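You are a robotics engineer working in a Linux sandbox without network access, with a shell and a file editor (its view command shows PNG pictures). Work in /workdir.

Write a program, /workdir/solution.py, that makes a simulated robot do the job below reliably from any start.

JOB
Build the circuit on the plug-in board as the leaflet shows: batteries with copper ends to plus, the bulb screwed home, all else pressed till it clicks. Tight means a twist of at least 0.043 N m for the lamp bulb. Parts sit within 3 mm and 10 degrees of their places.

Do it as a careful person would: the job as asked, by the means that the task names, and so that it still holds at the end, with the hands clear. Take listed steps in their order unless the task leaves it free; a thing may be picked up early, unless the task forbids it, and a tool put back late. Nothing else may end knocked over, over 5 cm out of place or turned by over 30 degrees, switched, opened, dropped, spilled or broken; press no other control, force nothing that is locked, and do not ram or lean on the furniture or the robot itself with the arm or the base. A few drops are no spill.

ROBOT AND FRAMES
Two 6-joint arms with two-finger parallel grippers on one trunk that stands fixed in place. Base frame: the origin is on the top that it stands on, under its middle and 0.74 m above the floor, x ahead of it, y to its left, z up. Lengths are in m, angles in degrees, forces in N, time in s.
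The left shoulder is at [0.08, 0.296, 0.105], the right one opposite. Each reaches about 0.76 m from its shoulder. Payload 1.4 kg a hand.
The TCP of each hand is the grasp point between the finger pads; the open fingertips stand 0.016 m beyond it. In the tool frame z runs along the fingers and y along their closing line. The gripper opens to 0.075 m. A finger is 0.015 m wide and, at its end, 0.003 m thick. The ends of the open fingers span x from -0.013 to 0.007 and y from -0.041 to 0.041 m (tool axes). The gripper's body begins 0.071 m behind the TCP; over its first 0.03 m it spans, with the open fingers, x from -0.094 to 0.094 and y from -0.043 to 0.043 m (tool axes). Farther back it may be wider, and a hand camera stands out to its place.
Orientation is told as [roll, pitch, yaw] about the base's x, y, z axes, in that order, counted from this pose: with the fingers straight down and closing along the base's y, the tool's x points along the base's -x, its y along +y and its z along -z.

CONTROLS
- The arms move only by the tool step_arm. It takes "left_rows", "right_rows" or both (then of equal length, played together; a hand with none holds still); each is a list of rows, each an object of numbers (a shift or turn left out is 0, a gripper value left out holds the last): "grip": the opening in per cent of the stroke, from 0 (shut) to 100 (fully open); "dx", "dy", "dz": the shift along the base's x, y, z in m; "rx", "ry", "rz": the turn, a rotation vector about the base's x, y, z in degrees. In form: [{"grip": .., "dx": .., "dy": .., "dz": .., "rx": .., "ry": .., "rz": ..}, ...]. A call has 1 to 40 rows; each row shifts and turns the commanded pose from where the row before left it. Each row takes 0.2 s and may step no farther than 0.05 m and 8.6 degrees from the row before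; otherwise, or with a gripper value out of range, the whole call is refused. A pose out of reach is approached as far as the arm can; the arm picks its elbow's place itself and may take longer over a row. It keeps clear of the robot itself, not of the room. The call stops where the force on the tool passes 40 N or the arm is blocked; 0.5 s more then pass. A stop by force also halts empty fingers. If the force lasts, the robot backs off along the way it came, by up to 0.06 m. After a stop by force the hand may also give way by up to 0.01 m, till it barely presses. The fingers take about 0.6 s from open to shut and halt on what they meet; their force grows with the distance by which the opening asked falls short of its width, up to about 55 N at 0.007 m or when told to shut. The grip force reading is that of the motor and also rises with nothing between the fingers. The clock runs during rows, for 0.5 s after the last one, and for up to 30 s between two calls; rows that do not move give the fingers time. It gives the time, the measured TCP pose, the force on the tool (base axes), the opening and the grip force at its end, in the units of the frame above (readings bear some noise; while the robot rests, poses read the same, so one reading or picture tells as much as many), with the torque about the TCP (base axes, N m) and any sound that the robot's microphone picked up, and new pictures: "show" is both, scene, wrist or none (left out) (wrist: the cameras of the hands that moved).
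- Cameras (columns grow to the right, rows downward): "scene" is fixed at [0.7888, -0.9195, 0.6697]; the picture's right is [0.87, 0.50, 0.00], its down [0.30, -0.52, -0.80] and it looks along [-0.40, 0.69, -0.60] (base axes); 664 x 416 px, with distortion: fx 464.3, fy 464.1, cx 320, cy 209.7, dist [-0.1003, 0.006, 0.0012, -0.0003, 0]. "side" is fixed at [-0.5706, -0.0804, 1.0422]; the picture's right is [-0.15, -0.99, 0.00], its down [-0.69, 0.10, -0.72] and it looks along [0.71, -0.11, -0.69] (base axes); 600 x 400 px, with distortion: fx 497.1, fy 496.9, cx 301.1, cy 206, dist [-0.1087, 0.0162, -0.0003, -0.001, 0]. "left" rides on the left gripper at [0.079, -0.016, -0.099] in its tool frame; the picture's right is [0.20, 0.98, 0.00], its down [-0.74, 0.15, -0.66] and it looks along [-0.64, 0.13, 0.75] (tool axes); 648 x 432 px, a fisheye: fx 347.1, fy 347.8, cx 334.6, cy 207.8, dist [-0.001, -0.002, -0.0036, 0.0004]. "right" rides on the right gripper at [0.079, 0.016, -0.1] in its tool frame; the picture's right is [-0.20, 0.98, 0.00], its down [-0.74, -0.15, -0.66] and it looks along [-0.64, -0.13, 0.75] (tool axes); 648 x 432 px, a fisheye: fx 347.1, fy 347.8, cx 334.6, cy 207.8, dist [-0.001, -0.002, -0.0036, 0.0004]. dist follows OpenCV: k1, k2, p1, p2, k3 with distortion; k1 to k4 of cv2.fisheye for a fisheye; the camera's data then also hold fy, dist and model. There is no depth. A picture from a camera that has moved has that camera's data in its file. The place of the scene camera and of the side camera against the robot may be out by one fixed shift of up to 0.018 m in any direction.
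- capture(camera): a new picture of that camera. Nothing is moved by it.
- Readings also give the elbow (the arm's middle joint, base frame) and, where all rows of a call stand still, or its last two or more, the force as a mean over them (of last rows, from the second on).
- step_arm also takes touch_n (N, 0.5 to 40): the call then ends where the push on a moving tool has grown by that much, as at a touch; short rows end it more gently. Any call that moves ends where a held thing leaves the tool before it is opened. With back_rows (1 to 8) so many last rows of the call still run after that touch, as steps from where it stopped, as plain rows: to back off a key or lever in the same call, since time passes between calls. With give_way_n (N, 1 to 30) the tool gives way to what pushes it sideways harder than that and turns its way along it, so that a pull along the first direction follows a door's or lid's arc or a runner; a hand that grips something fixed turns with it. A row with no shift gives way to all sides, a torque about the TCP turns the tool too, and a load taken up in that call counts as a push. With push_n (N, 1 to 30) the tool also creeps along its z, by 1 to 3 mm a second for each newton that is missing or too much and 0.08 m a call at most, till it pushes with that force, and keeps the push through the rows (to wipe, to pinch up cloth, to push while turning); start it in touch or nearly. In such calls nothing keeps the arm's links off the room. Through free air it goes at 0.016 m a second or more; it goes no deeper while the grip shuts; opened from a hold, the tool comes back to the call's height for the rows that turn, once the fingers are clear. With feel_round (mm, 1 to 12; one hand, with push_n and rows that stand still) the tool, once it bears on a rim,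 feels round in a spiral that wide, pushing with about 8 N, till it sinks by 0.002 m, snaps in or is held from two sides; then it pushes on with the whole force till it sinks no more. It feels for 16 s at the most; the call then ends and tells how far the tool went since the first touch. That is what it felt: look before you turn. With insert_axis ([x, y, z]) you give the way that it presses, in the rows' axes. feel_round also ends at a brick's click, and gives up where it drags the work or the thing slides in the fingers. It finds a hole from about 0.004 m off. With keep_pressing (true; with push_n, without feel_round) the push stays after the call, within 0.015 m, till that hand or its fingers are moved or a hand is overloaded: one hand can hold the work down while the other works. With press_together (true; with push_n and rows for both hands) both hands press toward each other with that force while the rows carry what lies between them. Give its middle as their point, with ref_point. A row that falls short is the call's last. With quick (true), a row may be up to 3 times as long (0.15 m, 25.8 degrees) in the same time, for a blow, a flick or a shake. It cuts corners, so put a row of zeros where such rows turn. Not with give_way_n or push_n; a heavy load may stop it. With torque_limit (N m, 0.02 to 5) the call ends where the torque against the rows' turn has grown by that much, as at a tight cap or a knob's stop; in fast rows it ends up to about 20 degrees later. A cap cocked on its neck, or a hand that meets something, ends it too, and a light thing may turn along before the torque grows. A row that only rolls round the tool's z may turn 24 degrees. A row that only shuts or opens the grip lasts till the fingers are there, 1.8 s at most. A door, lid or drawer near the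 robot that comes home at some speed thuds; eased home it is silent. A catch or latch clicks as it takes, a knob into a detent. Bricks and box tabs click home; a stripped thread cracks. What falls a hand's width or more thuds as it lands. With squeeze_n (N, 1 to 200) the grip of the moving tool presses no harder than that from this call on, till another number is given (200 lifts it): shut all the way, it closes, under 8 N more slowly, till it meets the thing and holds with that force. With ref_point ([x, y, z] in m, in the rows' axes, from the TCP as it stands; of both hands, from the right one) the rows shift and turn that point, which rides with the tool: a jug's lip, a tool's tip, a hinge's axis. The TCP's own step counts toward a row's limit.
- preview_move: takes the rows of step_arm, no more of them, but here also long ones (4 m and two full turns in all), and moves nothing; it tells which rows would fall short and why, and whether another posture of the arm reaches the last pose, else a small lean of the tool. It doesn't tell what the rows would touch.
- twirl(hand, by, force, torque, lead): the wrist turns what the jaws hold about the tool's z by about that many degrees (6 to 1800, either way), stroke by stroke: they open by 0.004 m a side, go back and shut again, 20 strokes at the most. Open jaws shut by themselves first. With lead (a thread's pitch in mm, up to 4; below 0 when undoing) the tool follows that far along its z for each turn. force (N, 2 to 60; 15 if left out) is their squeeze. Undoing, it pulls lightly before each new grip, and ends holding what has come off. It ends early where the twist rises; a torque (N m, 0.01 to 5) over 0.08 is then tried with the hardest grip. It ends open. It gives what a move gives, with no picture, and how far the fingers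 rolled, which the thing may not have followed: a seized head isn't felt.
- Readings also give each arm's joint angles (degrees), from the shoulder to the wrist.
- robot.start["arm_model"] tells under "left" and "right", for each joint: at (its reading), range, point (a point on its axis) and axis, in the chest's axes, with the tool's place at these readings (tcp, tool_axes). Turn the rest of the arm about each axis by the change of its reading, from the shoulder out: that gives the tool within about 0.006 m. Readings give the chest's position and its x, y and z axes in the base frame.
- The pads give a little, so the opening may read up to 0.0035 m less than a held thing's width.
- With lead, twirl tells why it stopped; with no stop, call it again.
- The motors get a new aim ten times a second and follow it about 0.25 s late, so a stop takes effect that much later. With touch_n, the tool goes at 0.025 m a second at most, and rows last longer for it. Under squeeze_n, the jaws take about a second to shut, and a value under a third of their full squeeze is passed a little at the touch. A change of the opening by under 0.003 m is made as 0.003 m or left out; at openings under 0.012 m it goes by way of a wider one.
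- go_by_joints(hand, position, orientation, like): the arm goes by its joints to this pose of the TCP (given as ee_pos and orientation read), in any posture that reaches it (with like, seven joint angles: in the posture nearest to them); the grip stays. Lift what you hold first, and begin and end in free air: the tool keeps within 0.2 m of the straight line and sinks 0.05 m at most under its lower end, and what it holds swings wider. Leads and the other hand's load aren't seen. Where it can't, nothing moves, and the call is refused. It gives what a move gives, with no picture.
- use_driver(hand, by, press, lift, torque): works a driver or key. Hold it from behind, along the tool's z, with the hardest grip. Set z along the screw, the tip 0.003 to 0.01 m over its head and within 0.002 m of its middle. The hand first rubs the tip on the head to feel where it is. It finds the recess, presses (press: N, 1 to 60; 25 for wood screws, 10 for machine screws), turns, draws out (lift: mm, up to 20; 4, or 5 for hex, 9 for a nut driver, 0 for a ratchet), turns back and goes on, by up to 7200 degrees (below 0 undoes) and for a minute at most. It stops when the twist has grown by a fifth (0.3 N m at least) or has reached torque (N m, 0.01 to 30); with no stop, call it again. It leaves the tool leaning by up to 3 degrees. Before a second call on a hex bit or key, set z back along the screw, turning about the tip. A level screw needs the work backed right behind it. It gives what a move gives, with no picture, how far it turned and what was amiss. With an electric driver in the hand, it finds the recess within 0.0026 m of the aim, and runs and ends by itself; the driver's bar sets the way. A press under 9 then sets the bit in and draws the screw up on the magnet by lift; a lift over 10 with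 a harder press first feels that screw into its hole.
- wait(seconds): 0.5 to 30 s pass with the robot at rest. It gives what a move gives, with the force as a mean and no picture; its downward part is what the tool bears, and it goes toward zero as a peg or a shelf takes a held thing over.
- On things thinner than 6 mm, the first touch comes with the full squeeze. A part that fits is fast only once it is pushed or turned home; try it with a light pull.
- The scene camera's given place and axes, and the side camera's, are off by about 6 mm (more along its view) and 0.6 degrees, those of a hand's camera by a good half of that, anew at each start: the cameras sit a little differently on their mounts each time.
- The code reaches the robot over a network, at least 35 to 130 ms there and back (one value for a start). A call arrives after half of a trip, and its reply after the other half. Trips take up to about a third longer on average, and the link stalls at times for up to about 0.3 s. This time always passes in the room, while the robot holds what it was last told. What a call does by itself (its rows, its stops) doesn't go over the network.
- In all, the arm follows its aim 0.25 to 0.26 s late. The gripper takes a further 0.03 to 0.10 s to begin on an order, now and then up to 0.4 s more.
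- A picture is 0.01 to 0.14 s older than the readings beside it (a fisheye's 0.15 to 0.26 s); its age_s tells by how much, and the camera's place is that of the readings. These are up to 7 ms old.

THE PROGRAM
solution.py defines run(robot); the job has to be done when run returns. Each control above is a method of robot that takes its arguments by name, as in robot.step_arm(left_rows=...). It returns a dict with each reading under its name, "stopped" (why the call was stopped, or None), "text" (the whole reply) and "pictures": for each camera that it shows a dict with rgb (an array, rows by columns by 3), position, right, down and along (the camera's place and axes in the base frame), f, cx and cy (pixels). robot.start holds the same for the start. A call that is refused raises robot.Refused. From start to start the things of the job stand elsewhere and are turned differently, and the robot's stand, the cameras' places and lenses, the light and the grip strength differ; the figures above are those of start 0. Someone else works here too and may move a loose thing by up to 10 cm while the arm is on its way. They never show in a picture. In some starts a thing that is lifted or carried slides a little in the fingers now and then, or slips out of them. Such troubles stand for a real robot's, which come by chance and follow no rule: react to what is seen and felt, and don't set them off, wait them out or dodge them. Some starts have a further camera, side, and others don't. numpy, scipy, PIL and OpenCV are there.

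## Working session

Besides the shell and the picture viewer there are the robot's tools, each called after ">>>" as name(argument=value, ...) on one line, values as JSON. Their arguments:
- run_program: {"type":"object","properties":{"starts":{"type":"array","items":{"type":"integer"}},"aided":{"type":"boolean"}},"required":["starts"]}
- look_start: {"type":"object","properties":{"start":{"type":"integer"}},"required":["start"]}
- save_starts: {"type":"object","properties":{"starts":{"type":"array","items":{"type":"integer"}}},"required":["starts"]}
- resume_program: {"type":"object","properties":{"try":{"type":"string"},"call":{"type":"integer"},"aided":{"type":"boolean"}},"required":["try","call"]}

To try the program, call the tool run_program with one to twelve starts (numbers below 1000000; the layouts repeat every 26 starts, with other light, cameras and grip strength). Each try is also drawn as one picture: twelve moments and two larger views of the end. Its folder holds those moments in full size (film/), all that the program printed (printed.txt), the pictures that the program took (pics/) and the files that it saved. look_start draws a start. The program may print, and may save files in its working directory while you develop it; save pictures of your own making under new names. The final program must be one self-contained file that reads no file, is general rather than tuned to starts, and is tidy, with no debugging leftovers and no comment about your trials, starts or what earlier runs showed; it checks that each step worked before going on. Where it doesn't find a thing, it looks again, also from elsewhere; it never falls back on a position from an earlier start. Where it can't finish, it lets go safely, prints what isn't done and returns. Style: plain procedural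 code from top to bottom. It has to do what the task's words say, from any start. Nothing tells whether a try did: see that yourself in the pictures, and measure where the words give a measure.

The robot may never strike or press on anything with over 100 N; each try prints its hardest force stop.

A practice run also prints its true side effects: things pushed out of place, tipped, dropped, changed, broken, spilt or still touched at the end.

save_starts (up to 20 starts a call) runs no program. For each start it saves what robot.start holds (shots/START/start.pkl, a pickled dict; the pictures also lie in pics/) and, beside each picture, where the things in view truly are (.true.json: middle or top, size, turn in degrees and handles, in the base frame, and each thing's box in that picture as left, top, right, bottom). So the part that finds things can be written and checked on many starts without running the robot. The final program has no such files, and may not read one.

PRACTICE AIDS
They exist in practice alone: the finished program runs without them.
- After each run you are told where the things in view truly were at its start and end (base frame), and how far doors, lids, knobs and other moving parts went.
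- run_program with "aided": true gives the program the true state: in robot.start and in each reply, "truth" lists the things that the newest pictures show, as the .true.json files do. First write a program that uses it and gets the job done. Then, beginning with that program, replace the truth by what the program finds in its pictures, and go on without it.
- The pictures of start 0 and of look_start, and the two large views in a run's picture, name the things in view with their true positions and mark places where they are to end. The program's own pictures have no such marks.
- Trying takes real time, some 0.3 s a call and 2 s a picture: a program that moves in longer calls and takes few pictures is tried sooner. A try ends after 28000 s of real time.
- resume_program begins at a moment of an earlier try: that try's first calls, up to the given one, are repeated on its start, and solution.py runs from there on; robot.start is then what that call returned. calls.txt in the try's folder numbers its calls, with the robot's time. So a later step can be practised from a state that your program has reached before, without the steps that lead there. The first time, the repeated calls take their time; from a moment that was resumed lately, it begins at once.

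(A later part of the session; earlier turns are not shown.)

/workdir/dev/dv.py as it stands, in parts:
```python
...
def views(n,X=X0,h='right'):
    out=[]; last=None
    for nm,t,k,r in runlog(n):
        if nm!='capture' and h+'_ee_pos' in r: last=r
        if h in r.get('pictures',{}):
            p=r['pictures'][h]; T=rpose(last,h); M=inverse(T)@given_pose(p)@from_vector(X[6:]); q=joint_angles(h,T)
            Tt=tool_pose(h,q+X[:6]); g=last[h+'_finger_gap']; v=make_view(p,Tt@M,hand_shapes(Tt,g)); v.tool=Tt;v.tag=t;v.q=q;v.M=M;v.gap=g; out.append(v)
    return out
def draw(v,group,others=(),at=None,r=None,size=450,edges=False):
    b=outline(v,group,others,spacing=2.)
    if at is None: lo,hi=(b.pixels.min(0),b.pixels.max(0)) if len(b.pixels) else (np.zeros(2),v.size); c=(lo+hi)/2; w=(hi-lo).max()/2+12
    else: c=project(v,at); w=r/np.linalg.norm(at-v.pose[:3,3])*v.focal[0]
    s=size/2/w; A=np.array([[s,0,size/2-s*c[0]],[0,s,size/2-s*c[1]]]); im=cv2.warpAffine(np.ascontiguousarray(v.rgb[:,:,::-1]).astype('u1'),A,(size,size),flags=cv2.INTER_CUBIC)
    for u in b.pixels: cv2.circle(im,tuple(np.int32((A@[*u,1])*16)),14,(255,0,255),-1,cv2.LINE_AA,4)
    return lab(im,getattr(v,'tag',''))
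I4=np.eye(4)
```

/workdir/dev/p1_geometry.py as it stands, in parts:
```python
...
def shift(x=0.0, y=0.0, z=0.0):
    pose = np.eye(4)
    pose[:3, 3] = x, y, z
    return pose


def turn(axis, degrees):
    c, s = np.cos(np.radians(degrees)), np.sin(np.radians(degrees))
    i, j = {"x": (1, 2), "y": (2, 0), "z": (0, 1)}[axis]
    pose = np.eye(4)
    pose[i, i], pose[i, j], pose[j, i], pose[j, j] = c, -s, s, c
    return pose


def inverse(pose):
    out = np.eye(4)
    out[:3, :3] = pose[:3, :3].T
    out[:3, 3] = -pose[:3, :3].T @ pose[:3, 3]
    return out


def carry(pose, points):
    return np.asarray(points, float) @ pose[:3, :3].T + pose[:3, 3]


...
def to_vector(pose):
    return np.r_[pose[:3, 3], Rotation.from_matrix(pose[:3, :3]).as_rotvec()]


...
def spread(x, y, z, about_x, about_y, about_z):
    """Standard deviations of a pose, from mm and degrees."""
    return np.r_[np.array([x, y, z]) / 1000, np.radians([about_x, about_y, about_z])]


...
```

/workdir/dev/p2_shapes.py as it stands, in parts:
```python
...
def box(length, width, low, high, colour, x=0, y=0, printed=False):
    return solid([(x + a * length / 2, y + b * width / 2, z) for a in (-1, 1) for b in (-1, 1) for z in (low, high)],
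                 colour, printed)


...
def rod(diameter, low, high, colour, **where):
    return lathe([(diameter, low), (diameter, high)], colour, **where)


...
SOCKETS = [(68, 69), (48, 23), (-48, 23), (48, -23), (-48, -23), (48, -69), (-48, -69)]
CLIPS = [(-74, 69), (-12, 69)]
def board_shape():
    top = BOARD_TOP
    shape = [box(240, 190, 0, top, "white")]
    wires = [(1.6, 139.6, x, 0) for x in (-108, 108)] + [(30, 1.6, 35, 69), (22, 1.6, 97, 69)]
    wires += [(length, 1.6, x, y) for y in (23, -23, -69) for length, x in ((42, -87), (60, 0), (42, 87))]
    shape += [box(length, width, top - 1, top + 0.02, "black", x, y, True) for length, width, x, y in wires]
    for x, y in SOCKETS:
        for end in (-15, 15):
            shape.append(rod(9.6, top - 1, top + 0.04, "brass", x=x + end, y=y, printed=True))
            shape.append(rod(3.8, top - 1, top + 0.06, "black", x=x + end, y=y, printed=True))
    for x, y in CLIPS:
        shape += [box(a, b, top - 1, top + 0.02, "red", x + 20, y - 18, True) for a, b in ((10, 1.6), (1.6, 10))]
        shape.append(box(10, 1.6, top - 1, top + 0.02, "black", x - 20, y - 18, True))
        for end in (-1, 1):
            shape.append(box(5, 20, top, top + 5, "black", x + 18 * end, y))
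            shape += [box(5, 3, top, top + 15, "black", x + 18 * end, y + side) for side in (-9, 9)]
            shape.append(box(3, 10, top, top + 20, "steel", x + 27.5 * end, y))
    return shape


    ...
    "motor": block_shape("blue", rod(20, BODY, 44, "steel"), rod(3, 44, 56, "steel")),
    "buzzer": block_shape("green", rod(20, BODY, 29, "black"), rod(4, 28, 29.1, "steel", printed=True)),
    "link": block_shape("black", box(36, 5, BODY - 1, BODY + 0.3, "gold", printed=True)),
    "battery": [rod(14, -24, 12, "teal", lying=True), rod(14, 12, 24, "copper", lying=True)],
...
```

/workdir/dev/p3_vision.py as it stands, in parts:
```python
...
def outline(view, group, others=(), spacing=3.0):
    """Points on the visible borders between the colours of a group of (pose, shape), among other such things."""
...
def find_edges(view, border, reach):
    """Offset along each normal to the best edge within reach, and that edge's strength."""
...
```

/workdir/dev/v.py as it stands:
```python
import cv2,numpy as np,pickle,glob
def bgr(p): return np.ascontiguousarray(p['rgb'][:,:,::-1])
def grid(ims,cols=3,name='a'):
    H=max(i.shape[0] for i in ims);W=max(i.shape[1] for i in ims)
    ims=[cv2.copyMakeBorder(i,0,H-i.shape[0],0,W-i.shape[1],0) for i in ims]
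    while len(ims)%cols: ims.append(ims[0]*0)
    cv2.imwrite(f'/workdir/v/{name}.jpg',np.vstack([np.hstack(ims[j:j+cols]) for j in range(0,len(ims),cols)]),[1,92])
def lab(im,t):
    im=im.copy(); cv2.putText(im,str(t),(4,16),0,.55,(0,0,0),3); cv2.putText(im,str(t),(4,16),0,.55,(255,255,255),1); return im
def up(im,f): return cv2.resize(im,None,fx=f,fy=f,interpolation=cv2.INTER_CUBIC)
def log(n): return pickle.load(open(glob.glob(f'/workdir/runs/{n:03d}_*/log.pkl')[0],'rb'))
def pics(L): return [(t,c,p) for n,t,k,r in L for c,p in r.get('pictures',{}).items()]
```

View /workdir/v/a.jpg

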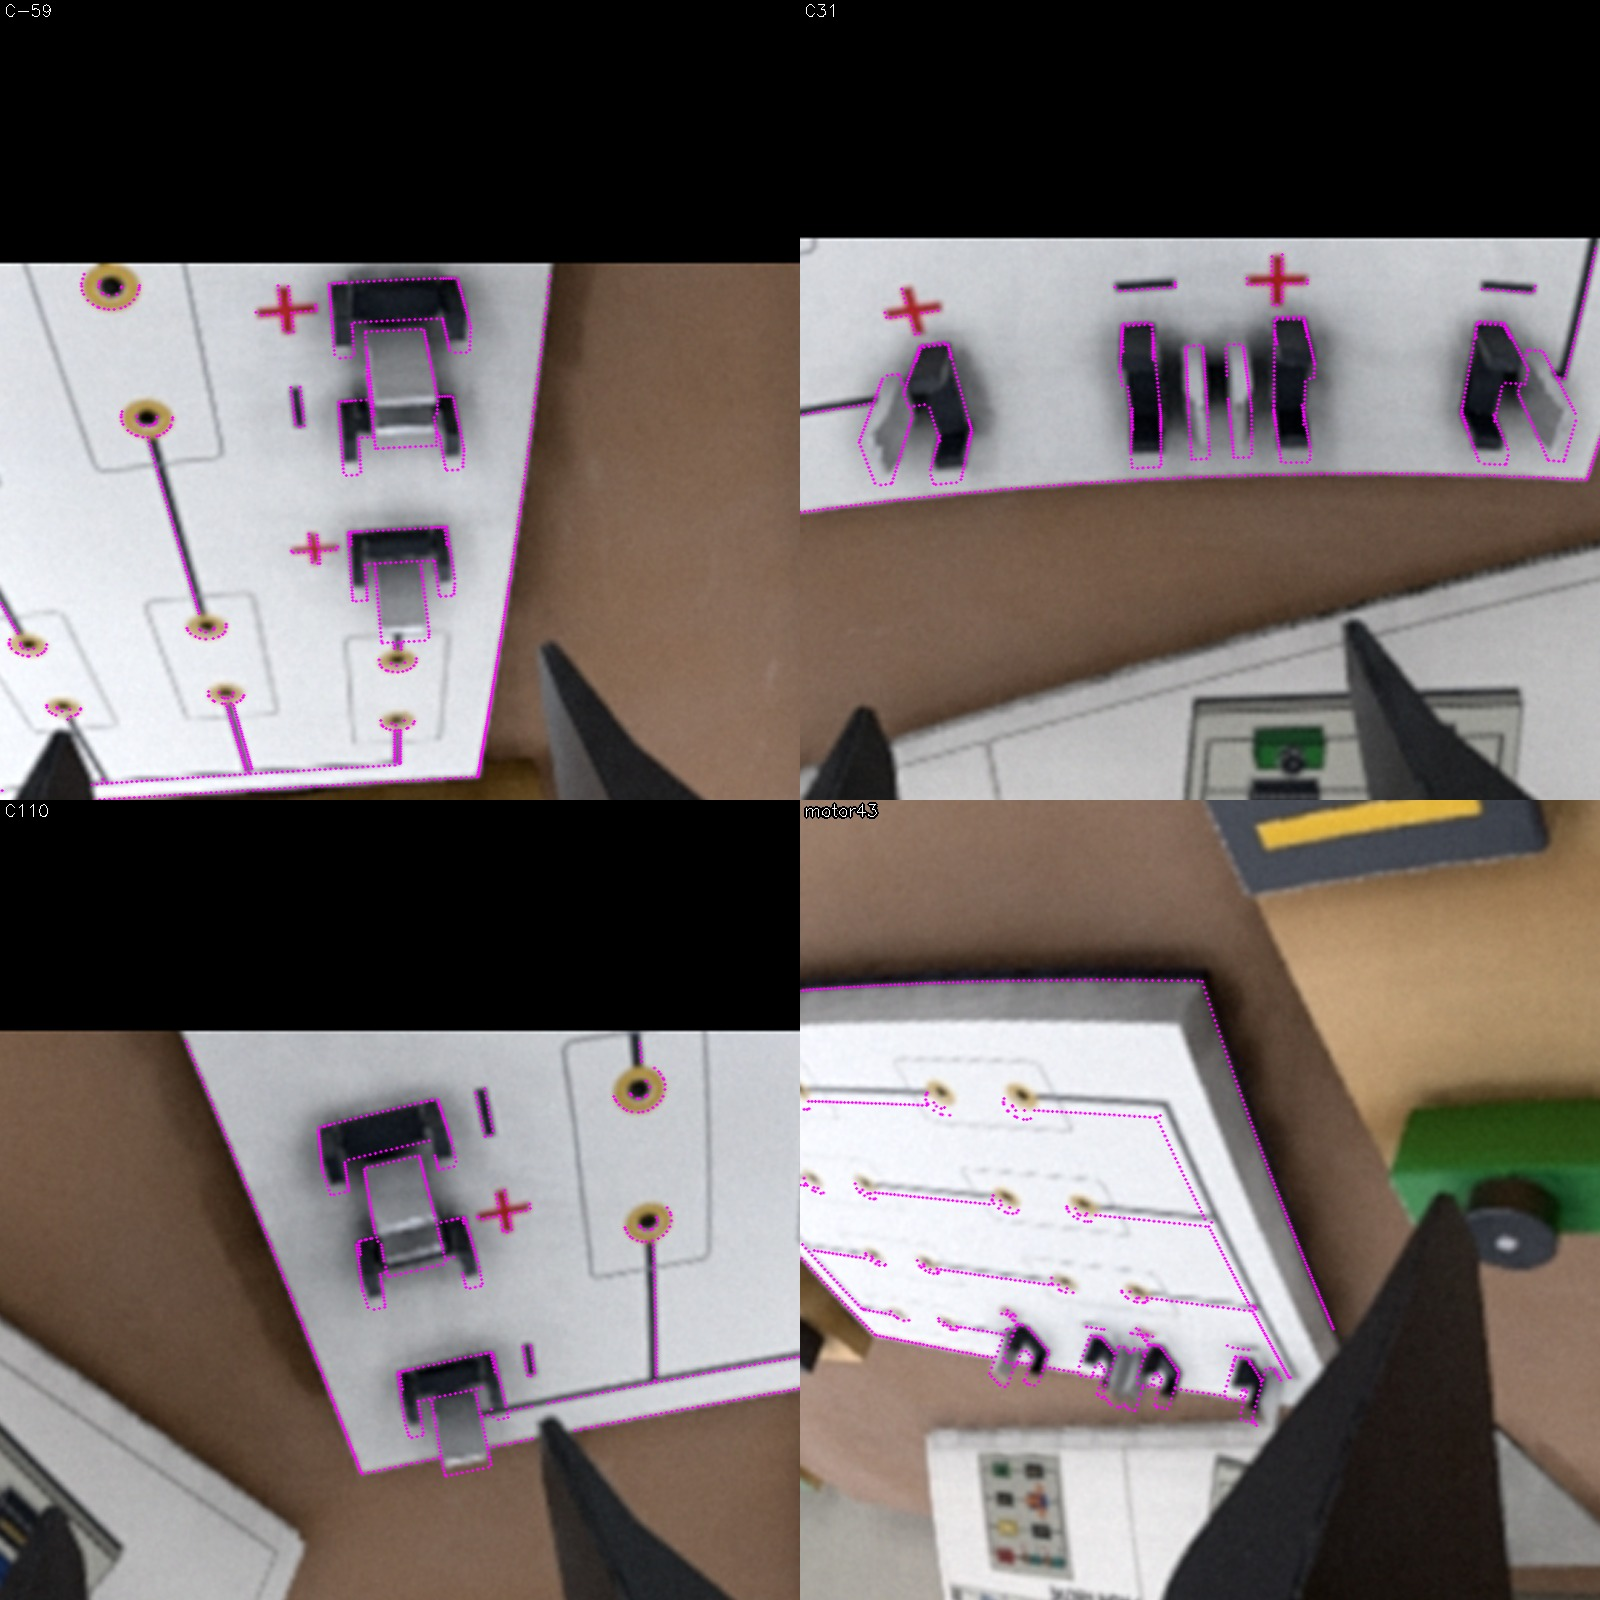

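```bash
cd /workdir/dev; sed -i 's/top - 1, top + 0/top, top + 0/g; s/BODY - 1, BODY + 0.3/BODY, BODY + 0.3/; s/rod(4, 28, 29.1/rod(4, 29, 29.1/' p2_shapes.py; cat >> dv.py <<'E'
def cost(v,T,shape,doubt,others=(),reaches=(3,2)):
    r=fit(v,T,[(I4,shape)],doubt,others,reaches); b=outline(v,[(r.pose,shape)],others,spacing=1.5)
    if len(b.points)<5: return 0,0,r.pose
    o,s=find_edges(v,b,2.5); w=np.clip((s-.15)/.3,0,1); return (w*np.minimum(o*o,2.)+(1-w)*2).sum(),len(o),r.pose
def tune(make,P,vs,T,doubt,others=(),steps=(1,.5,.25),first=(10,6,3,2)):
    P=dict(P); Ts=[fit(v,T,[(I4,make(**P))],doubt,others,first).pose for v in vs]
    def tot(P):
        sh=make(**P); o=[cost(v,t,sh,doubt,others) for v,t in zip(vs,Ts)]; return sum(a[0] for a in o)/sum(a[1] for a in o),[a[2] for a in o]
    best,Ts=tot(P)
    for st in steps:
        for k in P:
            for sg in (1,-1):
                moved=False
                while True:
                    Q=dict(P);Q[k]+=sg*st; c,t=tot(Q)
                    if c<best-1e-4: best,P,moved=c,Q,True; tn=t
                    else: break
                if moved: Ts=tn; break
    print('%.3f'%best,P); print(np.round([to_vector(inverse(T)@t)*U for t in Ts],1)); return P,Ts
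E
cat > t2.py <<'E'
from dv import *
V={v.tag:v for v in views(6)}
B=shift(.3741,-.1958)@turn('z',-59.33)
def mk(slab,wire,ring,hole,post,py,pw,seat,plate,px,pt):
    top=20; shape = [box(240, 190, top-slab, top, "white"),box(238,188,-2,top-slab,'black')]
    wires = [(wire, 139.6, x, 0) for x in (-108, 108)] + [(30, wire, 35, 69), (22, wire, 97, 69)]
    wires += [(length, wire, x, y) for y in (23, -23, -69) for length, x in ((42, -87), (60, 0), (42, 87))]
    shape += [box(length, width, top, top + 0.02, "black", x, y, True) for length, width, x, y in wires]
    for x, y in SOCKETS:
        for end in (-15, 15):
            shape.append(rod(ring, top, top + 0.04, "brass", x=x + end, y=y, printed=True))
            shape.append(rod(hole, top, top + 0.06, "black", x=x + end, y=y, printed=True))
    for x, y in CLIPS:
        for end in (-1, 1):
            shape.append(box(5, 2*py+pw, top, top + seat, "black", x + 18 * end, y))
            shape += [box(5, pw, top, top + post, "black", x + 18 * end, y + side) for side in (-py, py)]
            shape.append(box(pt, 10, top, top + plate, "steel", x + px * end, y))
    return shape
vs=[V[t] for t in ('C-59','C-20','C31','C110','s','motor43')]
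P,Ts=tune(mk,dict(slab=14,wire=1.6,ring=9.6,hole=3.8,post=13,py=9,pw=3,seat=4,plate=18,px=27.5,pt=2),vs,B,spread(3,3,3,1,1,1),steps=(1,.4),first=(5,3,2))
grid([draw(v,[(t,mk(**P))],at=carry(t,[-.04,.069,.03] if v.tag[0]=='C' else [-.1,-.02,.01]),r=.055 if v.tag[0]=='C' else .1,size=600) for v,t in zip(vs,Ts) if v.tag in('C-20','C31','motor43')],3)
E
time python3 t2.py
```

```text
0.637 {'slab': 15, 'wire': 2.0, 'ring': 9.6, 'hole': 3.4, 'post': 11, 'py': 9, 'pw': 3, 'seat': 4.4, 'plate': 16.799999999999997, 'px': 26.5, 'pt': 2}
[[-1.2  1.3  1.3  0.7 -0.   0.5]
 [-0.8  1.6  1.5  0.7  0.3  0.4]
 [-2.3  1.8  1.1  0.7  0.7  0.9]
 [-3.8 -0.3  1.6  0.3  0.7  0.8]
 [ 0.7  0.2  0.5  0.3 -0.1  0.5]
 [-5.5 -0.3  1.2  0.5  1.9  0.4]]
real	0m22.661s
user	0m22.307s
sys	0m0.519s
```

```bash
cd /workdir && ls dev runs && cat dev/p1_geometry.py
```

```text
dev:
__pycache__
ba.py
cal6.py
cam.py
dv.py
e1.py
e2.py
e3.py
em.py
kin.py
p1_geometry.py
p2_shapes.py
p3_vision.py
t1.py
t2.py
v.py
x_base.py
x_two.py

runs:
003_start14
004_start0
005_start0
006_start0
007_start0
"""Builds the plug-in circuit of the leaflet.

Every thing is modelled by convex solids.  Its pose is found by fitting the outlines of these solids to the
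pictures.  The arm is calibrated on the board, and each grip and each insertion is aimed with the hand's camera.
Poses are 4 x 4 matrices in the base frame; lengths are in m and angles in degrees unless a comment says otherwise.
"""
from types import SimpleNamespace

import cv2
import numpy as np
from scipy.optimize import least_squares
from scipy.spatial import ConvexHull
from scipy.spatial.transform import Rotation


class Trouble(Exception):
    """A step that can't be finished."""


# ---------------------------------------------------------------- poses

def shift(x=0.0, y=0.0, z=0.0):
    pose = np.eye(4)
    pose[:3, 3] = x, y, z
    return pose


def turn(axis, degrees):
    c, s = np.cos(np.radians(degrees)), np.sin(np.radians(degrees))
    i, j = {"x": (1, 2), "y": (2, 0), "z": (0, 1)}[axis]
    pose = np.eye(4)
    pose[i, i], pose[i, j], pose[j, i], pose[j, j] = c, -s, s, c
    return pose


def inverse(pose):
    out = np.eye(4)
    out[:3, :3] = pose[:3, :3].T
    out[:3, 3] = -pose[:3, :3].T @ pose[:3, 3]
    return out


def carry(pose, points):
    return np.asarray(points, float) @ pose[:3, :3].T + pose[:3, 3]


def from_vector(vector):
    """The pose of a shift (m) and a rotation vector (rad)."""
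    pose = shift(*vector[:3])
    pose[:3, :3] = cv2.Rodrigues(np.array(vector[3:6], float))[0]
    return pose


def to_vector(pose):
    return np.r_[pose[:3, 3], Rotation.from_matrix(pose[:3, :3]).as_rotvec()]


def difference(start, end):
    """Shift and rotation vector from one pose to another, in the base's axes."""
    return np.r_[end[:3, 3] - start[:3, 3], Rotation.from_matrix(end[:3, :3] @ start[:3, :3].T).as_rotvec()]


def nudged(pose, step):
    """The pose after a step as given by difference()."""
    out = from_vector(np.r_[0, 0, 0, step[3:]]) @ pose
    out[:3, 3] = pose[:3, 3] + step[:3]
    return out


def apart(a, b):
    """Distance and angle between two poses."""
    step = difference(a, b)
    return np.linalg.norm(step[:3]), np.degrees(np.linalg.norm(step[3:]))


def heading(pose):
    return np.degrees(np.arctan2(pose[1, 0], pose[0, 0]))


def spread(x, y, z, about_x, about_y, about_z):
    """Standard deviations of a pose, from mm and degrees."""
    return np.r_[np.array([x, y, z]) / 1000, np.radians([about_x, about_y, about_z])]


# ---------------------------------------------------------------- the arm

SIDE = {"left": 1.0, "right": -1.0}
JOINT_LOW = np.array([-148.0, -88, 2, -88, 2, -118])
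JOINT_HIGH = np.array([173.0, 118, 175, 88, 178, 118])
UPPER_ARM, FOREARM, WRIST, WRIST_TO_TCP = 0.264, (0.245, 0.06), 0.074, (0.044, 0.0, 0.1663)
FINGERS_DOWN = turn("y", 180)
STROKE = 0.075


def arm_foot(hand):
    return np.array([0.06, 0.3 * SIDE[hand], 0.105])


def arm_frames(hand, q):
    """Frames of the shoulder, the elbow, the forearm's end, the wrist and the TCP."""
    s = -SIDE[hand]
    shoulder = shift(*arm_foot(hand)) @ turn("z", s * q[0]) @ shift(0.02) @ turn("y", q[1])
    elbow = shoulder @ shift(z=UPPER_ARM) @ turn("y", q[2] - 90)
    forearm = elbow @ shift(FOREARM[0], 0, FOREARM[1]) @ turn("y", q[3])
    wrist = forearm @ shift(WRIST) @ turn("z", s * (90 - q[4]))
    return shoulder, elbow, forearm, wrist, wrist @ turn("x", s * q[5]) @ turn("y", 90) @ shift(*WRIST_TO_TCP)


def tool_pose(hand, q):
    return arm_frames(hand, q)[-1]


def joint_angles(hand, pose):
    """The joint angles that give this pose with the elbow up; None if it lies too far."""
    s = -SIDE[hand]
    wrist = carry(pose, -np.array(WRIST_TO_TCP)) - arm_foot(hand)
    bearing = np.degrees(np.arctan2(wrist[1], wrist[0]))
    local = turn("z", -bearing) @ pose
    pitch = np.degrees(np.arctan2(-local[2, 2], local[0, 2]))
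    swing = np.degrees(np.arcsin(np.clip(local[1, 2], -1, 1)))
    rest = turn("z", -swing) @ turn("y", -pitch) @ local
    roll = np.degrees(np.arctan2(rest[2, 1], rest[1, 1]))
    out = np.hypot(wrist[0], wrist[1]) - 0.02 - WRIST * np.cos(np.radians(pitch))
    up = wrist[2] + WRIST * np.sin(np.radians(pitch))
    forearm = np.hypot(*FOREARM)
    cosine = (out * out + up * up - UPPER_ARM ** 2 - forearm ** 2) / (2 * UPPER_ARM * forearm)
    if abs(cosine) > 1:
        return None
    bend = np.arccos(cosine)
    lift = np.degrees(np.arctan2(out, up) - np.arctan2(forearm * np.sin(bend), UPPER_ARM + forearm * cosine))
    elbow = np.degrees(bend + np.arctan2(FOREARM[1], FOREARM[0]))
    return np.array([s * bearing, lift, elbow, pitch - lift - elbow + 90, 90 - s * swing, s * roll])
```

```bash
cd /workdir && cat dev/p2_shapes.py dev/p3_vision.py
```

```text
# ---------------------------------------------------------------- the shapes of things (sizes in mm)

COLOURS = {"table": (160, 122, 102), "wood": (185, 148, 95), "white": (230, 230, 235), "black": (45, 48, 55),
           "brass": (220, 180, 105), "gold": (205, 155, 35), "steel": (165, 165, 172), "glass": (210, 210, 205),
           "red": (180, 32, 40), "yellow": (205, 182, 35), "green": (42, 125, 45), "blue": (35, 75, 170),
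           "teal": (40, 135, 145), "copper": (225, 128, 60), "orange": (220, 112, 32), "hand": (55, 55, 60)}


def solid(points, colour, printed=False):
    """A convex solid round these points; a printed one is seen but is in nobody's way."""
    points = np.array(points, float) / 1000
    hull = ConvexHull(points)
    ends, sides = [], []
    for face, neighbours in enumerate(hull.neighbors):
        for corner, other in enumerate(neighbours):
            if other > face and hull.equations[face, :3] @ hull.equations[other, :3] < 0.9999:
                ends.append(points[np.delete(hull.simplices[face], corner)])
                sides.append(hull.equations[[face, other], :3])
    middle = (points.min(0) + points.max(0)) / 2
    planes = hull.equations[np.unique(hull.equations.round(6) + 0.0, axis=0, return_index=True)[1]]
    return SimpleNamespace(planes=planes, ends=np.array(ends), sides=np.array(sides), colour=colour, printed=printed,
                           corners=points[hull.vertices], middle=middle,
                           radius=np.linalg.norm(points - middle, axis=1).max())


def box(length, width, low, high, colour, x=0, y=0, printed=False):
    return solid([(x + a * length / 2, y + b * width / 2, z) for a in (-1, 1) for b in (-1, 1) for z in (low, high)],
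                 colour, printed)


def lathe(profile, colour, x=0, y=0, lying=False, printed=False):
    """A round solid from (diameter, height) pairs, about z or, lying, about x."""
    angles = np.radians(np.arange(0, 360, 18))
    points = np.array([(x + d / 2 * np.cos(a), y + d / 2 * np.sin(a), z) for d, z in profile for a in angles])
    return solid(points[:, [2, 0, 1]] if lying else points, colour, printed)


def rod(diameter, low, high, colour, **where):
    return lathe([(diameter, low), (diameter, high)], colour, **where)


BOARD_TOP, HOLDER_TOP, TRAY_TOP, BODY = 20, 26, 12, 20
SOCKETS = [(68, 69), (48, 23), (-48, 23), (48, -23), (-48, -23), (48, -69), (-48, -69)]
CLIPS = [(-74, 69), (-12, 69)]


def board_shape():
    top = BOARD_TOP
    shape = [box(240, 190, 0, top, "white")]
    wires = [(1.6, 139.6, x, 0) for x in (-108, 108)] + [(30, 1.6, 35, 69), (22, 1.6, 97, 69)]
    wires += [(length, 1.6, x, y) for y in (23, -23, -69) for length, x in ((42, -87), (60, 0), (42, 87))]
    shape += [box(length, width, top, top + 0.02, "black", x, y, True) for length, width, x, y in wires]
    for x, y in SOCKETS:
        for end in (-15, 15):
            shape.append(rod(9.6, top, top + 0.04, "brass", x=x + end, y=y, printed=True))
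            shape.append(rod(3.8, top, top + 0.06, "black", x=x + end, y=y, printed=True))
    for x, y in CLIPS:
        shape += [box(a, b, top, top + 0.02, "red", x + 20, y - 18, True) for a, b in ((10, 1.6), (1.6, 10))]
        shape.append(box(10, 1.6, top, top + 0.02, "black", x - 20, y - 18, True))
        for end in (-1, 1):
            shape.append(box(5, 20, top, top + 5, "black", x + 18 * end, y))
            shape += [box(5, 3, top, top + 15, "black", x + 18 * end, y + side) for side in (-9, 9)]
            shape.append(box(3, 10, top, top + 20, "steel", x + 27.5 * end, y))
    return shape


def block_shape(colour, *on_top):
    return [box(50, 22, 0, BODY, colour), *on_top, *(rod(4, -12, 0, "brass", x=x) for x in (-15, 15))]


def propeller_shape():
    blade = [(6, -2, 3), (6, 2, 5), (22, -8, 1), (22, 8, 7), (28, -5, 2), (28, 5, 6), (30, 0, 4), (18, 0, 5)]
    return [rod(14, 0, 22, "orange")] + [solid(carry(turn("z", a), blade), "orange") for a in (0, 120, 240)]


SHAPES = {
    "board": board_shape(),
    "leaflet": [solid([(x, y, z) for x in (-210, 210) for y, z in ((0, 0), (186, 265), (4, 0), (190, 263))], "white")],
    "large holder": [box(144, 144, 0, HOLDER_TOP, "wood")],
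    "small holder": [box(144, 144, 0, HOLDER_TOP, "wood")],
    "battery holder": [box(70, 90, 0, TRAY_TOP, "wood")] + [box(5, 18, TRAY_TOP, 19, "wood", x, y)
                                                            for x in (-16, 16) for y in (-22, 22)],
    "bulb holder": [box(70, 110, 0, TRAY_TOP, "wood"), rod(21, TRAY_TOP, 21, "wood", y=-35)],
    "switch": block_shape("red", rod(16, BODY, 21.5, "steel"), rod(11, BODY, 29, "black")),
    "lamp": block_shape("yellow", rod(16, BODY, 31, "gold")),
    "motor": block_shape("blue", rod(20, BODY, 44, "steel"), rod(3, 44, 56, "steel")),
    "buzzer": block_shape("green", rod(20, BODY, 29, "black"), rod(4, 29, 29.1, "steel", printed=True)),
    "link": block_shape("black", box(36, 5, BODY, BODY + 0.3, "gold", printed=True)),
    "battery": [rod(14, -24, 12, "teal", lying=True), rod(14, 12, 24, "copper", lying=True)],
    "bulb": [lathe([(10, 12), (18, 19), (20, 25), (17, 31), (9, 35)], "glass"), rod(10, 0, 12, "steel")],
    "propeller": propeller_shape(),
}

FINGER = [[(x, y, z) for z, near, far, thick in levels for x in (near, far) for y in (0, thick)]
          for levels in ([(15.5, 6, -4, 2), (-10, 7, -21, 7)], [(-10, 7, -21, 7), (-51, 7, -47, 25), (-68, 7, -47, 25)])]
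FINGERS = {side: [solid(np.array(part) * (1, side, 1), "hand") for part in FINGER] for side in (-1, 1)}
PALM = [box(66, 130, -110, -62, "hand", x=-25)]


def hand_shapes(tool, gap):
    """The gripper as a list of (pose, shape)."""
    return [(tool @ shift(y=side * gap / 2), FINGERS[side]) for side in (-1, 1)] + [(tool, PALM)]


# ---------------------------------------------------------------- seeing

NAMES = list(COLOURS)
SHADING = 0.4  # weight of brightness against hue


def tone(rgb):
    """Colour in coordinates whose differences don't depend on the light's strength or cast."""
    mix = np.array([[SHADING / 3] * 3, [0.5, -0.5, 0], [0.25, 0.25, -0.5]], np.float32)
    return np.log(np.asarray(rgb, np.float32) + 15) @ mix.T


TONES = tone([COLOURS[name] for name in NAMES])


def given_pose(picture):
    u, _, v = np.linalg.svd(np.c_[picture["right"], picture["down"], picture["along"]])
    pose = shift(*picture["position"])
    pose[:3, :3] = u @ v
    return pose


def make_view(picture, pose, hand=()):
    rgb = picture["rgb"].astype(np.float32)
    return SimpleNamespace(rgb=rgb, tone=tone(cv2.GaussianBlur(rgb, (0, 0), 0.7)), pose=pose, hand=list(hand),
                           focal=np.array([picture["f"], picture["fy"]]), size=np.array(rgb.shape[1::-1]),
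                           centre=np.array([picture["cx"], picture["cy"]]), dist=np.array(picture["dist"], float),
                           fisheye=picture["model"] == "fisheye")


def project(view, points):
    """Pixels of points of the base frame; far outside the picture for points that the lens can't see."""
    x, y, z = np.moveaxis(carry(inverse(view.pose), points), -1, 0)
    k, r = view.dist, np.hypot(x, y) + 1e-9
    angle = np.arctan2(r, z)
    if view.fisheye:
        a = angle ** 2
        scale = angle * (1 + a * (k[0] + a * (k[1] + a * (k[2] + a * k[3])))) / r
        u, v = x * scale, y * scale
    else:
        x, y = x / np.maximum(z, 1e-3), y / np.maximum(z, 1e-3)
        a = x * x + y * y
        scale = 1 + a * (k[0] + a * (k[1] + a * k[4]))
        u = x * scale + 2 * k[2] * x * y + k[3] * (a + 2 * x * x)
        v = y * scale + 2 * k[3] * x * y + k[2] * (a + 2 * y * y)
    return np.where((angle < (1.35 if view.fisheye else 0.95))[..., None],
                    np.stack([u, v], -1) * view.focal + view.centre, -1e4)


def sight_lines(view, pixels):
    lens = np.array([[view.focal[0], 0, view.centre[0]], [0, view.focal[1], view.centre[1]], [0, 0, 1]])
    undistort = cv2.fisheye.undistortPoints if view.fisheye else cv2.undistortPoints
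    flat = undistort(np.array(pixels, float).reshape(-1, 1, 2), lens, view.dist)[:, 0]
    lines = np.c_[flat, np.ones(len(flat))]
    return lines / np.linalg.norm(lines, axis=1)[:, None] @ view.pose[:3, :3].T


def on_level(view, pixel, height):
    line = sight_lines(view, pixel)[0]
    return view.pose[:3, 3] + line * (height - view.pose[2, 3]) / min(line[2], -1e-3)


def in_picture(view, pixels, border=0):
    return ((pixels >= border) & (pixels <= view.size - 1 - border)).all(-1)


def sample(image, pixels):
    grid = np.ascontiguousarray(pixels.reshape(len(pixels), -1, 2), np.float32)
    values = cv2.remap(image, grid, None, cv2.INTER_LINEAR, borderMode=cv2.BORDER_REPLICATE)
    return values.reshape(pixels.shape[:-1] + image.shape[2:])


def cast(origin, lines, scene):
    """Distance and colour of the first solid that each line meets; the table where it meets none."""
    distance, colour = np.full(len(lines), 9.0), np.zeros(len(lines), int)
    for pose, shape in scene:
        start, way = carry(inverse(pose), origin), lines @ pose[:3, :3]
        for part in shape:
            to_middle = part.middle - start
            near = np.flatnonzero(to_middle @ to_middle - (way @ to_middle) ** 2 < part.radius ** 2)
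            if len(near):
                slope = way[near] @ part.planes[:, :3].T + 1e-12
                cut = -(part.planes[:, :3] @ start + part.planes[:, 3]) / slope
                enter, leave = np.where(slope < 0, cut, -9).max(1), np.where(slope > 0, cut, 9).min(1)
                hit = (enter < leave) & (enter > 0) & (enter < distance[near])
                distance[near[hit]], colour[near[hit]] = enter[hit], NAMES.index(part.colour)
    return distance, colour


def outline(view, group, others=(), spacing=3.0):
    """Points on the visible borders between the colours of a group of (pose, shape), among other such things."""
    eye = view.pose[:3, 3]
    points, ways, outward, colours = [], [], [], []
    for pose, shape in group:
        local_eye = carry(inverse(pose), eye)
        for part in shape:
            facing = np.einsum("esk,ek->es", part.sides, local_eye - part.ends[:, 0]) > 0
            rim = facing[:, 0] != facing[:, 1]
            first, along = part.ends[rim, 0], part.ends[rim, 1] - part.ends[rim, 0]
            length = np.linalg.norm(along, axis=1)
            steps = length * view.focal[0] / np.linalg.norm(local_eye - first - along / 2, axis=1) / spacing
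            total = np.r_[0, np.cumsum(steps)]
            marks = np.arange(0.5, total[-1])
            edge = np.searchsorted(total, marks) - 1
            local = first[edge] + along[edge] * ((marks - total[edge]) / steps[edge])[:, None]
            points.append(carry(pose, local))
            ways.append(along[edge] / length[edge, None] @ pose[:3, :3].T)
            outward.append((local - part.corners.mean(0)) @ pose[:3, :3].T)
            colours.append(np.full(len(edge), NAMES.index(part.colour)))
    points, ways, outward, colours = (np.concatenate(a) for a in (points, ways, outward, colours))
    pixels = project(view, points)
    normals = (project(view, points + 1e-4 * ways) - pixels)[:, ::-1] * (1, -1)
    normals /= np.linalg.norm(normals, axis=1)[:, None] + 1e-12
    normals *= np.sign(((project(view, points + 0.01 * outward) - pixels) * normals).sum(1))[:, None]
    keep = in_picture(view, pixels, 3)
    points, pixels, normals, colours = points[keep], pixels[keep], normals[keep], colours[keep]
    behind, keep = colours, np.zeros(len(points), bool)
    if len(points):
        probes = pixels[:, None] + normals[:, None] * np.array([-0.4, 1.0, -5, 5])[:, None]
        depth, seen = cast(eye, sight_lines(view, probes), [*group, *others, *view.hand])
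        depth, seen = depth.reshape(-1, 4) - np.linalg.norm(points - eye, axis=1)[:, None], seen.reshape(-1, 4)
        behind = seen[:, 1]
        keep = (seen[:, 0] == colours) & (depth[:, :2].min(1) > -0.006) & (seen != NAMES.index("hand")).all(1)
        keep &= np.linalg.norm(TONES[colours] - TONES[behind], axis=1) > 0.1
    return SimpleNamespace(points=points[keep], pixels=pixels[keep], normals=normals[keep], colours=colours[keep],
                           step=(TONES[colours] - TONES[behind])[keep])


def agreement(border, inner, outer):
    """How well pairs of tones across each border point show the expected step, from 0 to about 1."""
    size = np.linalg.norm(border.step, axis=1)[:, None]
    found = inner - outer
    along = np.einsum("nkc,nc->nk", found, border.step / size)
    across = np.sqrt(np.maximum((found ** 2).sum(2) - along ** 2, 0))
    return np.maximum(along - 0.5 * across, 0) / size


def find_edges(view, border, reach):
    """Offset along each normal to the best edge within reach, and that edge's strength."""
    offsets = np.arange(-reach - 1.5, reach + 1.6, 0.5)
    line = border.pixels[:, None] + border.normals[:, None] * offsets[:, None]
    aside = border.normals[:, None, ::-1] * (1, -1)
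    tones = sum(sample(view.tone, line + k * aside) for k in (-1, 0, 1)) / 3
    strength = agreement(border, tones[:, :-6], tones[:, 6:])
    best = (strength * np.exp(-0.3 * (offsets[3:-3] / reach) ** 2)).argmax(1)
    rows, offset = np.arange(len(best)), offsets[best + 3]
    window = np.arange(-2, 2.1, 0.5)
    for _ in range(2):
        line = border.pixels[:, None] + border.normals[:, None] * (offset[:, None] + window)[..., None]
        rgb = sum(sample(view.rgb, line + k * aside) for k in (-1, 0, 1))
        way = rgb[:, :3].sum(1) - rgb[:, -3:].sum(1)
        slope = np.maximum(np.einsum("nkc,nc->nk", rgb[:, :-1] - rgb[:, 1:], way), 0) ** 2 + 1e-9
        offset = offset + slope @ (window[1:] - 0.25) / slope.sum(1)
    return offset, strength[rows, best]


def fit(view, pose, members, doubt, others=(), reaches=(8, 5, 3, 2), expected=None):
    """Fits a rigid group of (offset, shape) to the picture, from a pose with this doubt in its own axes.

    Gives the pose, the share of the outline that was found, the number of outline points and the information matrix.
    """
    expected = pose if expected is None else expected
    result = SimpleNamespace(pose=pose, share=0.0, count=0, information=np.zeros((6, 6)))
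    for reach in reaches:
        border = outline(view, [(pose @ offset, shape) for offset, shape in members], others)
        if len(border.points) < 8:
            return result
        offset, strength = find_edges(view, border, reach)
        goal = (border.pixels * border.normals).sum(1) + offset
        local = carry(inverse(pose), border.points)
        trust = np.clip((strength - 0.15) / 0.3, 0, 1)

        def misses(trial):
            return (project(view, carry(trial, local)) * border.normals).sum(1) - goal

        slopes = np.stack([misses(pose @ from_vector(1e-5 * axis)) - misses(pose) for axis in np.eye(6)], 1) / 1e-5
        for width in np.geomspace(reach, max(0.5, reach / 5), 5):
            miss = misses(pose)
            weight = trust / (1 + (miss / width) ** 2) ** 2 / max(1.0, reach / 3) ** 2
            information = slopes.T @ (slopes * weight[:, None])
            pull = slopes.T @ (weight * miss) + to_vector(inverse(expected) @ pose) / doubt ** 2
            pose = pose @ from_vector(-np.linalg.solve(information + np.diag(doubt ** -2.0), pull))
        found = (trust > 0.3) & (abs(misses(pose)) < 1.2)
        result = SimpleNamespace(pose=pose, share=found.mean(), count=len(found), information=information)
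    return result
```

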